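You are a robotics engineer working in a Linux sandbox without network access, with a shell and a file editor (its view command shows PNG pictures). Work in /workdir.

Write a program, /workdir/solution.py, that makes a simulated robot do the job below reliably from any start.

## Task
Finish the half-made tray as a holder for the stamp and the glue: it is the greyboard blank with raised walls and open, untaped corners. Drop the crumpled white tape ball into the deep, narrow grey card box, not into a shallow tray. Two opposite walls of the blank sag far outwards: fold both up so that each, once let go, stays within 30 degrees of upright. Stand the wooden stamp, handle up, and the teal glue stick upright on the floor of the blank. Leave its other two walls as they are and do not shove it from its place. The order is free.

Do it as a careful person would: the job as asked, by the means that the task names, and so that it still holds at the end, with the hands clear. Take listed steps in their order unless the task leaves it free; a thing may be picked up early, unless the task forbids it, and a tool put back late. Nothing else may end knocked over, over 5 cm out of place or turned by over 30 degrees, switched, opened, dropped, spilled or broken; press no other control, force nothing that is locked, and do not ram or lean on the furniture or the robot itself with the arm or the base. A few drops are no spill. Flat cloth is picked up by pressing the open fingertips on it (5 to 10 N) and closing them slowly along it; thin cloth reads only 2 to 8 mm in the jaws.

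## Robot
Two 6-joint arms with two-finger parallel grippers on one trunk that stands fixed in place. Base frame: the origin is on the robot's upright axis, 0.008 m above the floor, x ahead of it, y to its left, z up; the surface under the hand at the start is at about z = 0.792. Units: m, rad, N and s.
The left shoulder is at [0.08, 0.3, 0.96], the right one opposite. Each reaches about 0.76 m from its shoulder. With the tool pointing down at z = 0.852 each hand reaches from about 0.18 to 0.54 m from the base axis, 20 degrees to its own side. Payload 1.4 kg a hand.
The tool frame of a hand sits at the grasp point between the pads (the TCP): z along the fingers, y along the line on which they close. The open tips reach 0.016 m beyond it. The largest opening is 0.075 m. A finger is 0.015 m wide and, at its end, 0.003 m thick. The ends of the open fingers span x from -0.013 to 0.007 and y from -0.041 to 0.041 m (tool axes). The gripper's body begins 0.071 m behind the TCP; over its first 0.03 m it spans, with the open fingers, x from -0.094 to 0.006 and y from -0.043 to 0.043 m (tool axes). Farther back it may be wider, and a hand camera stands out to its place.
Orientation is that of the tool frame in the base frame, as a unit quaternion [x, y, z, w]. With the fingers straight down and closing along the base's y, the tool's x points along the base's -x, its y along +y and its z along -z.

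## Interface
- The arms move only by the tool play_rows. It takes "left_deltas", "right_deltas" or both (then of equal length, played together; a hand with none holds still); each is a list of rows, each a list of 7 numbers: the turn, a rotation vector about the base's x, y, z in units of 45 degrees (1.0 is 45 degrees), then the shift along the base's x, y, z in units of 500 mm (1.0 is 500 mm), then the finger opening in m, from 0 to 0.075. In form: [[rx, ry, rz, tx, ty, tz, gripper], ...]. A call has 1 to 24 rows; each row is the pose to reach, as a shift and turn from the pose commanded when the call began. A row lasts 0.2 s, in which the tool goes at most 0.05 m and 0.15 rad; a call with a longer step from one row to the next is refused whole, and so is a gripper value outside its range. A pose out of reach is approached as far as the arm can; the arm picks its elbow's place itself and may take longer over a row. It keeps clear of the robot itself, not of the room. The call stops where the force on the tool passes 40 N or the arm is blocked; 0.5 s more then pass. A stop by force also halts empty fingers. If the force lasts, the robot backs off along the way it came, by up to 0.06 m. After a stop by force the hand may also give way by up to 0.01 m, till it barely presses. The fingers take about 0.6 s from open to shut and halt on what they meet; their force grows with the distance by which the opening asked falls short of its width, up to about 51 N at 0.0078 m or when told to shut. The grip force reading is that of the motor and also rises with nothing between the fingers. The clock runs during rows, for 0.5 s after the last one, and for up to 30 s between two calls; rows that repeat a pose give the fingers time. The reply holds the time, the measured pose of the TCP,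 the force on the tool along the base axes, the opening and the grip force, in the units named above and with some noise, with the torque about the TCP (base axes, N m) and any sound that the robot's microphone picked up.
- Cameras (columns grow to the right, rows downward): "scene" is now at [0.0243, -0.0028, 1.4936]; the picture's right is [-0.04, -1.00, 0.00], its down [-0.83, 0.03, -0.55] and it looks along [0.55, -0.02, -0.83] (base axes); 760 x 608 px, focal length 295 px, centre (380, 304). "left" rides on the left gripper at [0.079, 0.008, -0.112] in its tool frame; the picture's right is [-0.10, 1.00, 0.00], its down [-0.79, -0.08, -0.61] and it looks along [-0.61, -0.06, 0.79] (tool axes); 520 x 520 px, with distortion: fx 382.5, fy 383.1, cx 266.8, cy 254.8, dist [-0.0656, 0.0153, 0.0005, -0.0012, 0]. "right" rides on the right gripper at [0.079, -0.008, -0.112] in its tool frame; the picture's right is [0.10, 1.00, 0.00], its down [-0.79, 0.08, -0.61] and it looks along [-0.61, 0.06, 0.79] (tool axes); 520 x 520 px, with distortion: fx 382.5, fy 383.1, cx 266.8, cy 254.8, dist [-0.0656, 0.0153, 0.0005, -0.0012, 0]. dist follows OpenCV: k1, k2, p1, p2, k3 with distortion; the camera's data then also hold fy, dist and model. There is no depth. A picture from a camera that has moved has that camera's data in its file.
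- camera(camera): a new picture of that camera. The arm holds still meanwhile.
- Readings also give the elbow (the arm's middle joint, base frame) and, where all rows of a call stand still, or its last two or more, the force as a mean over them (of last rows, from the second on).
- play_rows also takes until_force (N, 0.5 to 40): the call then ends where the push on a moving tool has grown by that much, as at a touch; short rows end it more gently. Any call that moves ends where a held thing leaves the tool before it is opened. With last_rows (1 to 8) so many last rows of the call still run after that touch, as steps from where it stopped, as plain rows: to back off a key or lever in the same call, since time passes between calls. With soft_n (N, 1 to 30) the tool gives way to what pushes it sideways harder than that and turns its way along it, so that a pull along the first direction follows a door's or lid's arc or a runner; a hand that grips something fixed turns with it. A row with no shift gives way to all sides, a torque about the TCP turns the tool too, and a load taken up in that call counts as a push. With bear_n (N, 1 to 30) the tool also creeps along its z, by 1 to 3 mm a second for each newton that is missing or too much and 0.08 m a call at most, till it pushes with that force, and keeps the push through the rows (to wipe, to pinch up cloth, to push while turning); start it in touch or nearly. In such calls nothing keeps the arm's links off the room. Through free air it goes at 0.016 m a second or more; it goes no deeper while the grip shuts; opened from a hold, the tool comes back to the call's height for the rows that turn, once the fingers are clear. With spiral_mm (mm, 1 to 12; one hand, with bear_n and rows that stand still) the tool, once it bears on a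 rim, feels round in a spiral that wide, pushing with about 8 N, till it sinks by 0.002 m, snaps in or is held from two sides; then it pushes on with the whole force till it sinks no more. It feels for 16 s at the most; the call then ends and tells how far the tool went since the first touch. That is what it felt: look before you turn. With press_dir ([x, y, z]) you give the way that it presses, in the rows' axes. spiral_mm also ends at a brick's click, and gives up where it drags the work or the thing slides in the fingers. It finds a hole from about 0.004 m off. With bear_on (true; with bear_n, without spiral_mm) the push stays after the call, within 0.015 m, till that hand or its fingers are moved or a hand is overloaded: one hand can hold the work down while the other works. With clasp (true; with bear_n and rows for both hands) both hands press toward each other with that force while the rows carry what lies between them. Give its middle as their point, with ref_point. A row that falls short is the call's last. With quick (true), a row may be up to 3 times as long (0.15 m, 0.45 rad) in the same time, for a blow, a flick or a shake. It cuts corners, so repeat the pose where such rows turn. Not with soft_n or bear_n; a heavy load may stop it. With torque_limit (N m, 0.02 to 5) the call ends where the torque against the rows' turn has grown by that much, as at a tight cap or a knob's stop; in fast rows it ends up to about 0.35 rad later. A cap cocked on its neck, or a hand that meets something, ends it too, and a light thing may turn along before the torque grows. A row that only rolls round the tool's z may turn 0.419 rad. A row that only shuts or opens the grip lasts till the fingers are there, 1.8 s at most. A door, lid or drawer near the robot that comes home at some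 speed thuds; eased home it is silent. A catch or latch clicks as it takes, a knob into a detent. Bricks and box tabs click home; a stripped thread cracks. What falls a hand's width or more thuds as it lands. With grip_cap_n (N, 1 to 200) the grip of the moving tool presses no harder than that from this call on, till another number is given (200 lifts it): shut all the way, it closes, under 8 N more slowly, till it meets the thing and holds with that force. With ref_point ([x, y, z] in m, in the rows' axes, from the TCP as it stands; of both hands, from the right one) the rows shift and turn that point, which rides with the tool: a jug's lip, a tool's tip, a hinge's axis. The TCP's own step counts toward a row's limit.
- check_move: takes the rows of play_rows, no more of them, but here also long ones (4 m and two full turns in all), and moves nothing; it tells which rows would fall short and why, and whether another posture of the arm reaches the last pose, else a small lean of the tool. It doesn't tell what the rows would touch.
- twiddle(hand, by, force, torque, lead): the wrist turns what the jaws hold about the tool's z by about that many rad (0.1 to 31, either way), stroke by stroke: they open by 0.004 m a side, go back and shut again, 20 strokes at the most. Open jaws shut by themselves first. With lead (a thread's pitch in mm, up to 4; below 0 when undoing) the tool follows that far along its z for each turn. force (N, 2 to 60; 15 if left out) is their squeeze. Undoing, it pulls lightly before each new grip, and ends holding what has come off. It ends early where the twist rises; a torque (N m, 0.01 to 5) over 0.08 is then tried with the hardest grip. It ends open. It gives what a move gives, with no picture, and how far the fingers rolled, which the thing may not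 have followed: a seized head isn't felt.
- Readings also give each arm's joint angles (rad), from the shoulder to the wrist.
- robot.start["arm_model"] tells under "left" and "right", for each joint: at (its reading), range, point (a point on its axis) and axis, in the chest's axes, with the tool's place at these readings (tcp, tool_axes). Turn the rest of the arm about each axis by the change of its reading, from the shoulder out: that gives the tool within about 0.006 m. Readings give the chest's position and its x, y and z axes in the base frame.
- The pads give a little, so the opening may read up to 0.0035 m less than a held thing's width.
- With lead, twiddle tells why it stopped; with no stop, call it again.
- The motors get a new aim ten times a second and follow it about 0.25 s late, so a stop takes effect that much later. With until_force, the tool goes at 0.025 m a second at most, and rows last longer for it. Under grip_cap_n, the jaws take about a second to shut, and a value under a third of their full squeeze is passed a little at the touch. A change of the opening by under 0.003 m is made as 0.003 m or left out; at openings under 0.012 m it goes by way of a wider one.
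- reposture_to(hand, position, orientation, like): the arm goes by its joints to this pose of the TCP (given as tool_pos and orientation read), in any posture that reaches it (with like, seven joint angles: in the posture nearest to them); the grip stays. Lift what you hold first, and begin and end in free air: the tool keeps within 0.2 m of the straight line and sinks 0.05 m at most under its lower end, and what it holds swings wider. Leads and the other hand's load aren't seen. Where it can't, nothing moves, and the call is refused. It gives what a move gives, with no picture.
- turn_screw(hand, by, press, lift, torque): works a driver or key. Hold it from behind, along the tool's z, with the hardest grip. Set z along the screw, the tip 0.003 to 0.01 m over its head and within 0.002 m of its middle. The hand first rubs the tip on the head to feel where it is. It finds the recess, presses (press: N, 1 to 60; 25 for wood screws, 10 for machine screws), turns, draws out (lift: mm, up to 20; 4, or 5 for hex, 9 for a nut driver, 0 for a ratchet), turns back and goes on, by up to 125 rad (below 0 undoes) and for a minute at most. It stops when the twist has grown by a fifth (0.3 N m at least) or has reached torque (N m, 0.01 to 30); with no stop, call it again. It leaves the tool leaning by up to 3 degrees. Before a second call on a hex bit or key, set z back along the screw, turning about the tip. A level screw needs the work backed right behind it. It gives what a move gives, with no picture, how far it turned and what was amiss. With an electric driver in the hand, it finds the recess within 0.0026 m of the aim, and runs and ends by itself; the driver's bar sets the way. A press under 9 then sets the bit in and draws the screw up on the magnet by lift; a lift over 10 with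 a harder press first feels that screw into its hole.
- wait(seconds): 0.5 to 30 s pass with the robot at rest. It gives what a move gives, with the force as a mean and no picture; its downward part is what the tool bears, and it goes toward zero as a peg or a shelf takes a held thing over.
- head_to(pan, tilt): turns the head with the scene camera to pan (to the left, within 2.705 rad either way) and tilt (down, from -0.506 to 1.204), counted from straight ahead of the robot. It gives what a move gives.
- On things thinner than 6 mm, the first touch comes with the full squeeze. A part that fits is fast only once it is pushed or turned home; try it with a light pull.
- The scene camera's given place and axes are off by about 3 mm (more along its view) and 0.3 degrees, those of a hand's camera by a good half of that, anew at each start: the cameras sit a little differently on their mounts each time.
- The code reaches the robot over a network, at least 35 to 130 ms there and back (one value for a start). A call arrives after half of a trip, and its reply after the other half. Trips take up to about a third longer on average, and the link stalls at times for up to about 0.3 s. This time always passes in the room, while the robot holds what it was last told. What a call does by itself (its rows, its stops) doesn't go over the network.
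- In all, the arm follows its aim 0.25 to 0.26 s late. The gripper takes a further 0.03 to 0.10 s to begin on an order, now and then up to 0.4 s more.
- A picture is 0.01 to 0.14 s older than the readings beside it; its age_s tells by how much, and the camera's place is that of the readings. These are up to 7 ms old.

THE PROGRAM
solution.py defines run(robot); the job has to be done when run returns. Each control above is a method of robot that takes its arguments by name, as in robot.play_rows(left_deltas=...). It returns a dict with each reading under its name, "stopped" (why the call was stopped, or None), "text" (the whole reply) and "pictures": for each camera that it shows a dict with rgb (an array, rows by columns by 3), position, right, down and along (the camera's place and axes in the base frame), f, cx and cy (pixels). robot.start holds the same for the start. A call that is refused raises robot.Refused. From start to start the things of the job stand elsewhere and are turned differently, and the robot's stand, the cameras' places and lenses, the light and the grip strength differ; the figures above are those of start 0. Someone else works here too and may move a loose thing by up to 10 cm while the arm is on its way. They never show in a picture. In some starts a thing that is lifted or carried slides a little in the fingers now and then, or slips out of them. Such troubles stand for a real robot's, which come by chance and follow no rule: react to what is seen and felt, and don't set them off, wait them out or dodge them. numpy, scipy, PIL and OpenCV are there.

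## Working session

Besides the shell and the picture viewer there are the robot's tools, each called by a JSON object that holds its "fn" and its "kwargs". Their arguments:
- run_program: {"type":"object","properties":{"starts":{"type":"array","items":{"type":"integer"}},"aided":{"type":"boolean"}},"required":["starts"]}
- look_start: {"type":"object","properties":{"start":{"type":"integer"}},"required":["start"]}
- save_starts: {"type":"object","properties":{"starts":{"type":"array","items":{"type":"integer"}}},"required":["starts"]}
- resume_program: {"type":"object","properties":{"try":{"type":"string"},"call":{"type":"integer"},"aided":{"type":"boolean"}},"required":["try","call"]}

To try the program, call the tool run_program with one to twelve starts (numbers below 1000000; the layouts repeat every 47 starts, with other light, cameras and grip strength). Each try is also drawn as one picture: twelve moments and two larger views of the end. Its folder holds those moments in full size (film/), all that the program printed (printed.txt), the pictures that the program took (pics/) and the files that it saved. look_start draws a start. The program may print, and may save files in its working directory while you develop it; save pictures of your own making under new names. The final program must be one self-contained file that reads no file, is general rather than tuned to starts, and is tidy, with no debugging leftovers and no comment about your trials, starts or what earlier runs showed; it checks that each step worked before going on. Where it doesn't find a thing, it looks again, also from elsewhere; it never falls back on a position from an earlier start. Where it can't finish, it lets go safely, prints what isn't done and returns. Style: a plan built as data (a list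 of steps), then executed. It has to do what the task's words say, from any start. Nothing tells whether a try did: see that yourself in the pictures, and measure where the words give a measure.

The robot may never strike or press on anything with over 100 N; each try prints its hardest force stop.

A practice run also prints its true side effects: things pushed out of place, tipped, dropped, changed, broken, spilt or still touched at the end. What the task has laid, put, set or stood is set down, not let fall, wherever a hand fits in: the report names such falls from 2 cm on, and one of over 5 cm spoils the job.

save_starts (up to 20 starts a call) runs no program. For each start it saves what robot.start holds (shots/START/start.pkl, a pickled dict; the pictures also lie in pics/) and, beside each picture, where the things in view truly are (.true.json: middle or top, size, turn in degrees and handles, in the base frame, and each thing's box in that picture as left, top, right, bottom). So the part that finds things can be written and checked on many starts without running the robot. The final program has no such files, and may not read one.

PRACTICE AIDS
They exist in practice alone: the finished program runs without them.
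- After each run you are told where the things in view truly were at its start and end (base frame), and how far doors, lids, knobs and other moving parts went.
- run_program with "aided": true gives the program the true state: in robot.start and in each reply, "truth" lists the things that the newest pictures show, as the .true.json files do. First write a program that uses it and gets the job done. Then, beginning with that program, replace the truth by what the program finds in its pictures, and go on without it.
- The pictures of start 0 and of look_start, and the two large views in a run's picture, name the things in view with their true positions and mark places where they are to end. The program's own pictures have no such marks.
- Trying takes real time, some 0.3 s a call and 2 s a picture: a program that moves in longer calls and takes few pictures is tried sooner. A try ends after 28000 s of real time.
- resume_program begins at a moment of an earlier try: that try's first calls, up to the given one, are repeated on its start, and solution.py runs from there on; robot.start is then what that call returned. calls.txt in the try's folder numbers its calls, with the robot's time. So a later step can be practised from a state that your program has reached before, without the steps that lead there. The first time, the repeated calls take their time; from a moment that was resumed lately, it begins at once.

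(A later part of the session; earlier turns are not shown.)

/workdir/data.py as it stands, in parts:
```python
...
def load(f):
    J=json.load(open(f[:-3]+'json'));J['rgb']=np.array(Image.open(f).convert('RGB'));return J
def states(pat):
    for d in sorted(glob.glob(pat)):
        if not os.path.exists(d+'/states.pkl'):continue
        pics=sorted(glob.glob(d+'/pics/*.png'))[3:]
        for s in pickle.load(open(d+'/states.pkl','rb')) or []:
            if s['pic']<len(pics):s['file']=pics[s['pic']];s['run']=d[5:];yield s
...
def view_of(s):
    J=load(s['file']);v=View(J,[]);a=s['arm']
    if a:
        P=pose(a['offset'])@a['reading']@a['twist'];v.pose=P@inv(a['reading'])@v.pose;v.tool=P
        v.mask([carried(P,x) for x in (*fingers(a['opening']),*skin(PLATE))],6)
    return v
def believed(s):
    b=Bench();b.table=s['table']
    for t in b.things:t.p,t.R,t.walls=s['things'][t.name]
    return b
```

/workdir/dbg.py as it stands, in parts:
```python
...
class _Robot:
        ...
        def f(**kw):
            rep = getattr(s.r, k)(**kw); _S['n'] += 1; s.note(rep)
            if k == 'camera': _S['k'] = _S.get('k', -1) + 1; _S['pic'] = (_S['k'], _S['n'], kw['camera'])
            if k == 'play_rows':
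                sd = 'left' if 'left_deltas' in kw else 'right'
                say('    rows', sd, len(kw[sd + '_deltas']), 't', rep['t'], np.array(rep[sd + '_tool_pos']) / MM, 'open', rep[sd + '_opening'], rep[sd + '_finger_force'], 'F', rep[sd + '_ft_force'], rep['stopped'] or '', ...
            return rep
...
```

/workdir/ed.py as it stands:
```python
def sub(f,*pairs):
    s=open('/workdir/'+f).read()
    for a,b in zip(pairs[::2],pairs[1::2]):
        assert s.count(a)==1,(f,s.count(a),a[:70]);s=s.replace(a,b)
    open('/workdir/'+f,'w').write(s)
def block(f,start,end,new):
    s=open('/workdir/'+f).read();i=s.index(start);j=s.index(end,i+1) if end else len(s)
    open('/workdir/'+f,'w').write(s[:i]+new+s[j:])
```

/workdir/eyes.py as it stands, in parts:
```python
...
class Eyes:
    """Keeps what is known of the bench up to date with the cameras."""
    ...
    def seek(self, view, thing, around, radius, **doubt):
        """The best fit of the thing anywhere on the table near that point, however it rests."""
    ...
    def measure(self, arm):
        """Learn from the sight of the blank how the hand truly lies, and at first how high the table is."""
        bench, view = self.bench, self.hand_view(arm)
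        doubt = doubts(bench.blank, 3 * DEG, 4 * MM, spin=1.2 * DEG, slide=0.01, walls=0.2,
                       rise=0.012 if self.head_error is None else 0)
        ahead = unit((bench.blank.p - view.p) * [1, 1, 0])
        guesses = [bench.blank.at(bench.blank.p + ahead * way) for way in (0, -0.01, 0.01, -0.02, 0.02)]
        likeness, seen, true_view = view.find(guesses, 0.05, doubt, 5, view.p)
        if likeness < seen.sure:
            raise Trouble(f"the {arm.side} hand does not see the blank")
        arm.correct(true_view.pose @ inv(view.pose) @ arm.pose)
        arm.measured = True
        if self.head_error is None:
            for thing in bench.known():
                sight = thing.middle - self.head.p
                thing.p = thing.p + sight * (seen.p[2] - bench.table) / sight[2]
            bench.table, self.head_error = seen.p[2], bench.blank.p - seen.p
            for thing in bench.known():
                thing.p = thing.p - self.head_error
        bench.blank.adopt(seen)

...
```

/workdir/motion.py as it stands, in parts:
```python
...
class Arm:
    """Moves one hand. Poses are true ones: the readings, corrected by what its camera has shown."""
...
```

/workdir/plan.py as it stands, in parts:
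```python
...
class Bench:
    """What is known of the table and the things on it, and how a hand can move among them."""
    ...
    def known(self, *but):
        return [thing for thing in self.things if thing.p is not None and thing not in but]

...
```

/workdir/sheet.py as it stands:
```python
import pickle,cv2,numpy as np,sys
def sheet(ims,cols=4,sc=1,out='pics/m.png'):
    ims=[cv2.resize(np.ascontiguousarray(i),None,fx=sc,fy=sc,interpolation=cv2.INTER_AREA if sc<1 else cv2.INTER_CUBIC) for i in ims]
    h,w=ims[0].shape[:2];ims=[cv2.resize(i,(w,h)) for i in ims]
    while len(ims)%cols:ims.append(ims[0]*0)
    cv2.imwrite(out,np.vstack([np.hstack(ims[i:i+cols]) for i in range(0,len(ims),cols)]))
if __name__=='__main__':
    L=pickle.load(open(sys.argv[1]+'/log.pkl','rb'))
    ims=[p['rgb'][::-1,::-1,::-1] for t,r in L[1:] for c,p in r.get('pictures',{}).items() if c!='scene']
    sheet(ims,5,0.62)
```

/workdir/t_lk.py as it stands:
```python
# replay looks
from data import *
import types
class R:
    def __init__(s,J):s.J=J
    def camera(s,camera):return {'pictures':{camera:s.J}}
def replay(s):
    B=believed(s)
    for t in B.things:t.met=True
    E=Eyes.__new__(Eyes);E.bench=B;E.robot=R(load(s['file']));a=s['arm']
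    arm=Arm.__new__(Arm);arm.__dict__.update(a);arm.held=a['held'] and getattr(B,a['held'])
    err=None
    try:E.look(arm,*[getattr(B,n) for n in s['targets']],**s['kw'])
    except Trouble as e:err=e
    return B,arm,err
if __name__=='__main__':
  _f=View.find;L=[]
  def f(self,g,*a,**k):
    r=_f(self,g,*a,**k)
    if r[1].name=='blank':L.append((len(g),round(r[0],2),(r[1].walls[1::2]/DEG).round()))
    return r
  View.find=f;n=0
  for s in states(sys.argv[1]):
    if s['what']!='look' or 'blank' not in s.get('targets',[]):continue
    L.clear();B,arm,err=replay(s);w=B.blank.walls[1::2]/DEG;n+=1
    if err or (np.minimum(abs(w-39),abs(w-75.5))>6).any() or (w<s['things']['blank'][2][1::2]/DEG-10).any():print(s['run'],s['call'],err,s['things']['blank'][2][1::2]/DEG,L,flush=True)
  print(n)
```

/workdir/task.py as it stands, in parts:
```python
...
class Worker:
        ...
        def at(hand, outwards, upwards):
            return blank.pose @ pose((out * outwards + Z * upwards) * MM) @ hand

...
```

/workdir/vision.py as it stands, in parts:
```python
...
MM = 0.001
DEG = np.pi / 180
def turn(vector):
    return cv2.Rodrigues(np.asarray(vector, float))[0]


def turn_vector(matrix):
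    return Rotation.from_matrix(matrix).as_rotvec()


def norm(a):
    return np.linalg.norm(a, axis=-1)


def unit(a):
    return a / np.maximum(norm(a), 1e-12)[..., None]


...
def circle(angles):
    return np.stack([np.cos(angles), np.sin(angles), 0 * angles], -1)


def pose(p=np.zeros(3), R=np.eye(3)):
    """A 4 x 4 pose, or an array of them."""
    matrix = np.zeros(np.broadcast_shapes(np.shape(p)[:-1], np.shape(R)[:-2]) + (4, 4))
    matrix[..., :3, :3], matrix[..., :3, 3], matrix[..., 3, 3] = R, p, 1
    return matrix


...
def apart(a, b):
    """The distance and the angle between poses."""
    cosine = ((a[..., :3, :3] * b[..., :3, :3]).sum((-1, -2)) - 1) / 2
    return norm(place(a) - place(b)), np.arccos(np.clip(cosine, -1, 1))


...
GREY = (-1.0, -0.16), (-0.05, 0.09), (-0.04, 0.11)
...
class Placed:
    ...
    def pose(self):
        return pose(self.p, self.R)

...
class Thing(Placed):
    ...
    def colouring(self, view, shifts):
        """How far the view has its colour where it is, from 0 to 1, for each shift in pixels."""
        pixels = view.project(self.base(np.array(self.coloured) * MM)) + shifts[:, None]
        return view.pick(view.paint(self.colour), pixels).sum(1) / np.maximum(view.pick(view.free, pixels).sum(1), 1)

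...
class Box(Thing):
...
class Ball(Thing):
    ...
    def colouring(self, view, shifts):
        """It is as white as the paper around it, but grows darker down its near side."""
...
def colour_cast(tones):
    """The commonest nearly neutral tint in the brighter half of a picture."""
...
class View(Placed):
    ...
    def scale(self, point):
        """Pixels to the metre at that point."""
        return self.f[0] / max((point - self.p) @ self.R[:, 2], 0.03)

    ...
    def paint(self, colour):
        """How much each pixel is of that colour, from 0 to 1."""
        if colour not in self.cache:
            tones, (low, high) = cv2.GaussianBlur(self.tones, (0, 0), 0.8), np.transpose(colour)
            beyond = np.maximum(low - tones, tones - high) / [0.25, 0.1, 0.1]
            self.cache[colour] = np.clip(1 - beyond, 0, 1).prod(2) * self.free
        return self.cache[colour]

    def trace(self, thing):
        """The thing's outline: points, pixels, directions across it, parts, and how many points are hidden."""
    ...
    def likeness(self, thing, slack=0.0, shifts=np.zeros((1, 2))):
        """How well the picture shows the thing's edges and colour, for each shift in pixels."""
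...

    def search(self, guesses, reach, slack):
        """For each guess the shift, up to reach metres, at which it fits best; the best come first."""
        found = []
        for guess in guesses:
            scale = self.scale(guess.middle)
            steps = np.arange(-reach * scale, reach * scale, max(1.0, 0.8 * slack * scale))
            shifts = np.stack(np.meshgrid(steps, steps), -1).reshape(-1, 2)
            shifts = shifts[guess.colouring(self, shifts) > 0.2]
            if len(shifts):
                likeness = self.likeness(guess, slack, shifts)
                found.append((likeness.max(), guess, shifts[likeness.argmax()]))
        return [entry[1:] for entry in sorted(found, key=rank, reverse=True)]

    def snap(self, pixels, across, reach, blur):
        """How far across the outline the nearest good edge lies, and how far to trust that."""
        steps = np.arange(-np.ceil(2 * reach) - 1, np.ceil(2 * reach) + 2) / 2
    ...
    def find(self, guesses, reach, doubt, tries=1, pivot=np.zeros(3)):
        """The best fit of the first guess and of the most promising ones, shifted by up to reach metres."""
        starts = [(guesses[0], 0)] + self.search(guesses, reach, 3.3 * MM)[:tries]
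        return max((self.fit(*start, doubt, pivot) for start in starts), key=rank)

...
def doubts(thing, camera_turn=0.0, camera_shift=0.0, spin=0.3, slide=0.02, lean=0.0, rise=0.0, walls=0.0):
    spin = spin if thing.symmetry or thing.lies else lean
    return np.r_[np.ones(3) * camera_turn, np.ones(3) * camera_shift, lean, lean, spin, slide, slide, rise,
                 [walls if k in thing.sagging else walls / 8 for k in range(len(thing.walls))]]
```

View /workdir/pics/m.png

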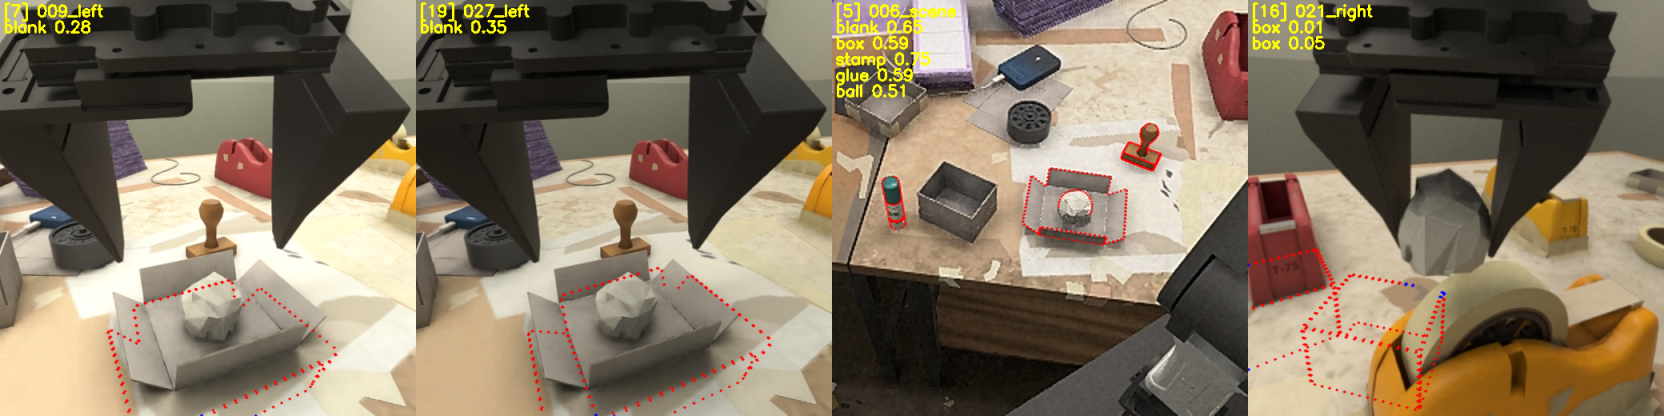

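```bash
cd /workdir && cat > t_x.py <<'EOF'
from data import *
from sheet import sheet
s=[s for s in states('runs/023_start14138') if s['what']=='measure'][0]
v=view_of(s);B=believed(s);v.others=B.known();b=B.blank
print('cast',colour_cast(v.tones), 'raw',np.log(v.rgb[130,230]+8.),v.tones[130,230],v.tones[150,330],v.tones[60,270],v.tones[190,300])
r=v.search([b],.05,3.3*MM);print(r[0][1],v.scale(b.middle))
for reach in(.05,.08):
    sh=v.search([b],reach,3.3*MM)[0][1];print(sh,v.likeness(b,3.3*MM,sh[None]),b.colouring(v,sh[None]))
g=np.stack(np.meshgrid(np.arange(-20,21,4),np.arange(10,60,4)),-1).reshape(-1,2);l=v.likeness(b,3.3*MM,g);print(g[l.argmax()],l.max(),b.colouring(v,g[l.argmax()][None]))
ims=[cv2.cvtColor((v.paint(GREY)*255).astype(np.uint8),8)[::-1,::-1]]
s=[s for s in states('runs/023_start14114')][0]
v=view_of(s);t=Box().at(np.array([.485,-.312,.8]),turn(Z*-153*DEG));l,t,_=v.find([t],.02,doubts(t));print('true box',l,t.colouring(v,np.zeros((1,2))))
E=Eyes.__new__(Eyes);E.bench=Bench();l,f=E.seek(v,t,np.array([.267,-.835,.8]),.15);print(l,f.p,f.colouring(v,np.zeros((1,2))))
im=v.rgb[...,::-1].copy()
for u in v.trace(f)[1]:cv2.circle(im,tuple(u.astype(int)),0,(0,0,255))
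cv2.imwrite('pics/m.png',np.hstack([cv2.resize(ims[0],(608,608)),im]))
EOF
python3 t_x.py
```

```text
cast [-0.01  0.01] raw [4.98 4.93 4.8 ] [-0.62  0.01 -0.  ] [-0.63  0.02  0.01] [-0.86  0.02 -0.01] [-0.49  0.02  0.01]
[-20.65  -8.11] 1583.4077209587967
[-20.65  -8.11] [0.34] [0.93]
[-13.81  -5.45] [0.34] [0.91]
[-12  22] 0.29797744947868005 [0.9]
true box 0.5643348721178542 [0.98]
0.5859499392893853 [ 0.27 -0.84  0.8 ] [1.]
```

View /workdir/pics/m.png

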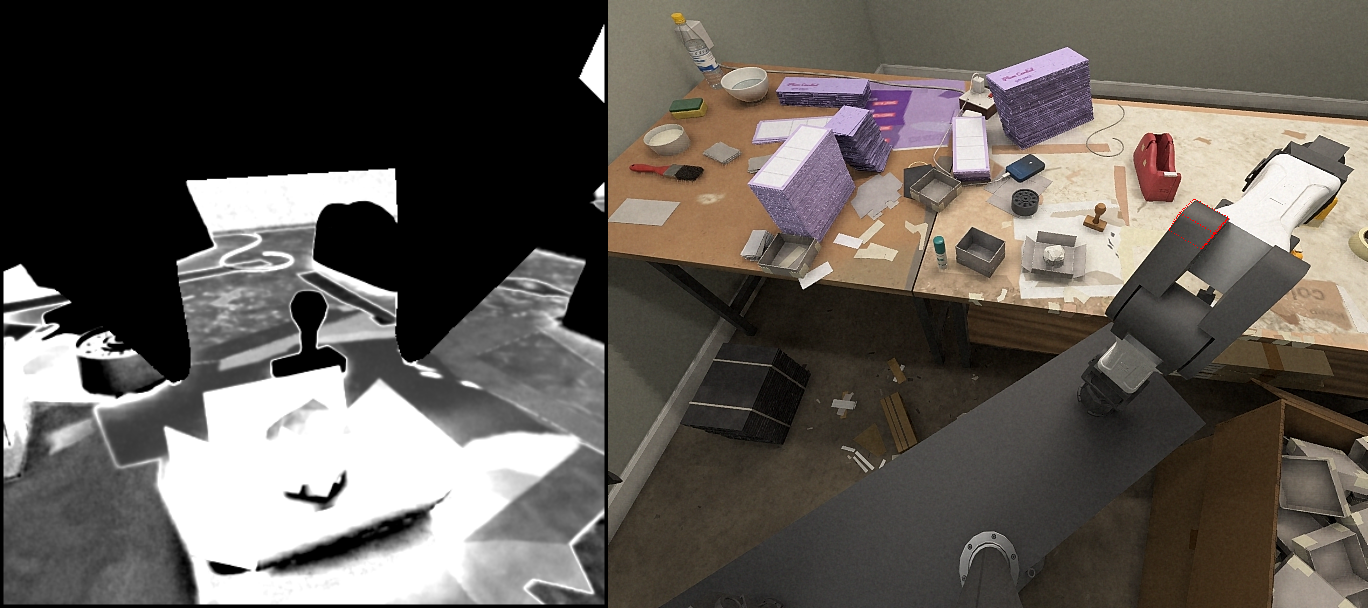

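```bash
cd /workdir && cat > t_ms.py <<'EOF'
from t_lk import *
import time
rng=np.random.default_rng(1)
def meas(s,twist=None):
    B=believed(s);E=Eyes.__new__(Eyes);E.bench=B;E.robot=R(load(s['file']));a=s['arm'];E.head_error=s['head_error'];E.head=types.SimpleNamespace(p=np.array([.024,0,1.49]))
    arm=Arm.__new__(Arm);arm.__dict__.update(a);arm.held=None
    if twist is not None:arm.twist=twist
    try:E.measure(arm)
    except Trouble:return None
    return arm,B.blank
res=[];seen=set();t0=time.time()
for s in states(sys.argv[1]):
    if s['what']!='measure' or (s['run'],s['arm']['side']) in seen:continue
    seen.add((s['run'],s['arm']['side']))
    r=meas(s)
    if r is None:print(s['run'],'base fails');continue
    if s['run'].endswith('14138'):print(turn_vector(r[0].twist[:3,:3])/DEG)
    for mag in(5,7,9):
        q=meas(s,r[0].twist@pose(R=turn(unit(rng.normal(size=3))*mag*DEG)))
        res.append((mag,-1 if q is None else apart(inv(q[0].pose)@q[1].pose,inv(r[0].pose)@r[1].pose)[0]/MM))
res=np.array(res)
for m in(5,7,9):e=res[res[:,0]==m,1];print(m,len(e),'fail',(e<0).sum(),'wrong',(e>5).sum(),np.sort(e)[-3:])
print((time.time()-t0)/len(res)*.75)
EOF
export OMP_NUM_THREADS=1; (python3 t_ms.py 'runs/023_*' > m1.txt 2>&1 & python3 t_ms.py 'runs/022_*' > m2.txt 2>&1; wait); cat m1.txt m2.txt
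python3 - <<'EOF'
from ed import *
sub('vision.py','''    def search(self, guesses, reach, slack):
        """For each guess the shift, up to reach metres, at which it fits best; the best come first."""
''','''    def search(self, guesses, reach, count, slack=3.3 * MM):
        """So many of the guesses and their shifts, of up to reach metres, that fit best."""
''','''            if len(shifts):
                likeness = self.likeness(guess, slack, shifts)
                found.append((likeness.max(), guess, shifts[likeness.argmax()]))
        return [entry[1:] for entry in sorted(found, key=rank, reverse=True)]
''','''            if len(shifts):
                likeness = self.likeness(guess, slack, shifts)
                for _ in range(max(count // len(guesses), 1)):
                    found.append((likeness.max(), guess, shifts[likeness.argmax()]))
                    likeness[norm(shifts - found[-1][2]) < 3 * slack * scale] = -1
        return [entry[1:] for entry in sorted(found, key=rank, reverse=True)[:count]]
''','self.search(guesses, reach, 3.3 * MM)[:tries]','self.search(guesses, reach, tries)')
sub('eyes.py','for way in (0, -0.01, 0.01, -0.02, 0.02)]','for way in (0, -0.013, 0.013)]','view.find(guesses, 0.05, doubt, 5, view.p)','view.find(guesses, 0.05, doubt, 18, view.p)')
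EOF
(python3 t_ms.py 'runs/023_*' > m1.txt 2>&1 & python3 t_ms.py 'runs/022_*' > m2.txt 2>&1; wait); cat m1.txt m2.txt
```

```text
023_start14138 base fails
[-1.1   0.59 -4.37]
5 21 fail 0 wrong 1 [ 2.64  4.64 30.14]
7 21 fail 0 wrong 4 [14.51 18.29 30.8 ]
9 21 fail 1 wrong 4 [14.76 16.58 18.81]
0.3585354827699207
5 22 fail 0 wrong 0 [1.41 1.59 1.93]
7 22 fail 0 wrong 1 [ 2.83  3.82 14.76]
9 22 fail 3 wrong 2 [5.   5.11 5.51]
0.3617940843105316
[-1.26  4.09 -5.29]
[-1.12  0.44 -4.31]
5 22 fail 0 wrong 0 [1.76 3.31 4.84]
7 22 fail 0 wrong 2 [ 4.82  7.19 18.44]
9 22 fail 1 wrong 3 [ 5.06  6.47 19.04]
0.6551083570176905
5 22 fail 0 wrong 0 [1.05 1.41 1.59]
7 22 fail 0 wrong 1 [ 2.94  3.61 14.76]
9 22 fail 0 wrong 2 [ 1.85  6.16 10.52]
0.6597410819747231
```

```bash
cd /workdir && ls && wc -l vision.py motion.py plan.py eyes.py task.py dbg.py && cat eyes.py
```

```text
__pycache__
a.txt
an1.py
b.txt
base.py
col.py
data.py
dbg.py
drop.py
ed.py
ev.sh
exp1.py
exp2.py
exp3.py
exp4.py
exp5.py
eyes.py
fd.sh
fl.sh
gm.py
kin.py
lg.sh
m1.txt
m2.txt
mk.sh
mock.py
mont.py
motion.py
ortho.py
ov.py
ov2.py
pics
plan.py
runs
sheet.py
shots
show.py
sm.sh
solution.py
start0
t_b1.py
t_b2.py
t_b3.py
t_ball.py
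t_c2.py
t_c3.py
t_ch.py
t_col.py
t_dim.py
t_fp.py
t_hand.py
t_kin.py
t_lay.py
t_lie.py
t_lie2.py
t_lk.py
t_meas.py
t_meas2.py
t_ms.py
t_mw.py
t_off.py
t_off2.py
t_off3.py
t_pl.py
t_plan.py
t_scene.py
t_sv.py
t_wh.py
t_x.py
t_zoom.py
tab.py
task.py
vision.py
  588 vision.py
  217 motion.py
  218 plan.py
  117 eyes.py
  284 task.py
   67 dbg.py
 1491 total
from plan import *


# ------------------------------------------------------------------ looking

GLIMPSE = 0.36          # the least likeness that counts from as far off as the head camera
STAYS = 0.1             # by how much likeness a thing's last place is preferred to any other


class Eyes:
    """Keeps what is known of the bench up to date with the cameras."""

    def __init__(self, robot, bench):
        self.robot, self.bench = robot, bench
        self.head = View(robot.start["pictures"]["scene"])
        self.work = self.head.p + self.head.R[:, 2] * (TABLE - self.head.p[2]) / self.head.R[2, 2]
        self.first = None           # the head's first view with the arms out of the way
        self.first_places = {}      # the hulls in which it first saw each thing
        self.head_error = None      # against the hands' cameras, once one of them has looked

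    def picture(self, camera):
        return View(self.robot.camera(camera=camera)["pictures"][camera], self.bench.known())

    def seek(self, view, thing, around, radius, **doubt):
        """The best fit of the thing anywhere on the table near that point, however it rests."""
        step = 0.14 * norm(around - view.p)
        steps = np.arange(-8, 9) * step
        spots = np.array([(around[0] + x, around[1] + y, self.bench.table) for x in steps for y in steps
                          if np.hypot(x, y) < radius])
        spots = spots[np.abs(norm(spots[:, :2]) - 0.62) < 0.29]
        guesses = [guess for spot in spots for guess in thing.resting(spot)] or [thing]
        return view.find(guesses, 0.6 * step, doubts(thing, slide=0.1, **doubt), 12, view.p)[:2]

    def survey(self):
        """Look for all things with the head camera: where they should be, else all around.

        Once seen, a thing can only be at its first place or where the picture has changed since.
        """
        bench, self.head = self.bench, self.picture("scene")
        self.first = self.first or self.head
        error = 0 if self.head_error is None else self.head_error
        self.head.p = self.head.p - error
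        for thing in bench.things:
            self.head.others, thing.seen = bench.known(), False
            view, found, spot = self.head, [], thing.p
            if thing.name in self.first_places:
                view = view.changes(self.first, [hull - error for hull in self.first_places[thing.name]])
            elif thing is bench.ball and spot is None:
                spot = bench.blank.p
            if spot is not None:
                likeness, seen, _ = view.find([thing.at(spot)], 0.025, doubts(thing, spin=0.05))
                found.append((likeness + STAYS, seen))
            if spot is None or likeness < thing.sure + STAYS:
                found.append(self.seek(view, thing, self.work if spot is None else spot, 0.5))
            likeness, seen = max(found, key=rank)
            if likeness > GLIMPSE:
                thing.adopt(seen)
                self.first_places.setdefault(thing.name, [hull + error for hull in thing.hulls()])

    def hand_view(self, arm):
        view = self.picture(arm.side)
        view.pose = arm.pose @ inv(arm.reading) @ view.pose
        view.mask([carried(arm.pose, solid) for solid in (*fingers(arm.opening), *skin(PLATE))], 6)
        return view

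    def measure(self, arm):
        """Learn from the sight of the blank how the hand truly lies, and at first how high the table is."""
        bench, view = self.bench, self.hand_view(arm)
        doubt = doubts(bench.blank, 3 * DEG, 4 * MM, spin=1.2 * DEG, slide=0.01, walls=0.2,
                       rise=0.012 if self.head_error is None else 0)
        ahead = unit((bench.blank.p - view.p) * [1, 1, 0])
        guesses = [bench.blank.at(bench.blank.p + ahead * way) for way in (0, -0.013, 0.013)]
        likeness, seen, true_view = view.find(guesses, 0.05, doubt, 18, view.p)
        if likeness < seen.sure:
            raise Trouble(f"the {arm.side} hand does not see the blank")
        arm.correct(true_view.pose @ inv(view.pose) @ arm.pose)
        arm.measured = True
        if self.head_error is None:
            for thing in bench.known():
                sight = thing.middle - self.head.p
                thing.p = thing.p + sight * (seen.p[2] - bench.table) / sight[2]
            bench.table, self.head_error = seen.p[2], bench.blank.p - seen.p
            for thing in bench.known():
                thing.p = thing.p - self.head_error
        bench.blank.adopt(seen)

    def look(self, arm, *targets, close=False):
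        """Measure how a held thing sits in the fingers, and the things in the hand's view, the targets last."""
        view = first_view = self.hand_view(arm)
        if arm.held and arm.held.crisp:
            doubt = doubts(arm.held, spin=0.1, slide=0.008, lean=0.2, rise=0.01)
            likeness, seen, _ = view.find([arm.held], 0.025, doubt)
            if likeness > seen.sure:
                arm.grasp = inv(seen.pose) @ arm.pose
                arm.carry_along()
        if arm.held:
            view.mask(arm.held.hulls(), 8)
        beside = [thing for thing in self.bench.known(arm.held, *targets) if thing.crisp and view.shows(thing)]
        for thing in (*beside, *targets):
            wide = thing in targets and not close
            thorough = wide and not arm.held
            doubt = doubts(thing, 0.7 * DEG * thing.crisp, 3 * MM * thing.crisp, walls=0.2 * thorough)
            likeness, seen, true_view = view.find([thing], 0.025 if wide else 0.01, doubt, 1, place(arm.pose))
            if thorough and thing.variants():
                rival = view.find(thing.variants(), 0.025, doubt, 3, place(arm.pose))
                if rival[0] > likeness + STAYS / 3:
                    likeness, seen, true_view = rival
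            if wide and likeness < thing.sure + STAYS:
                rival = self.seek(view, thing, thing.p, 0.13, camera_turn=DEG, lean=0.2 * bool(thing.falls))
                if rival[0] > max(likeness + STAYS, Thing.sure):
                    likeness, seen, true_view = *rival, view
            if likeness > thing.sure and (thing.crisp or wide):
                thing.adopt(seen)
                view = true_view
            elif wide or thing in targets and view.shows(thing, 0.4) and likeness < thing.sure / 2:
                raise Trouble(f"the {thing.name} is not where it was")
        arm.correct(view.pose @ inv(first_view.pose) @ arm.pose)
```

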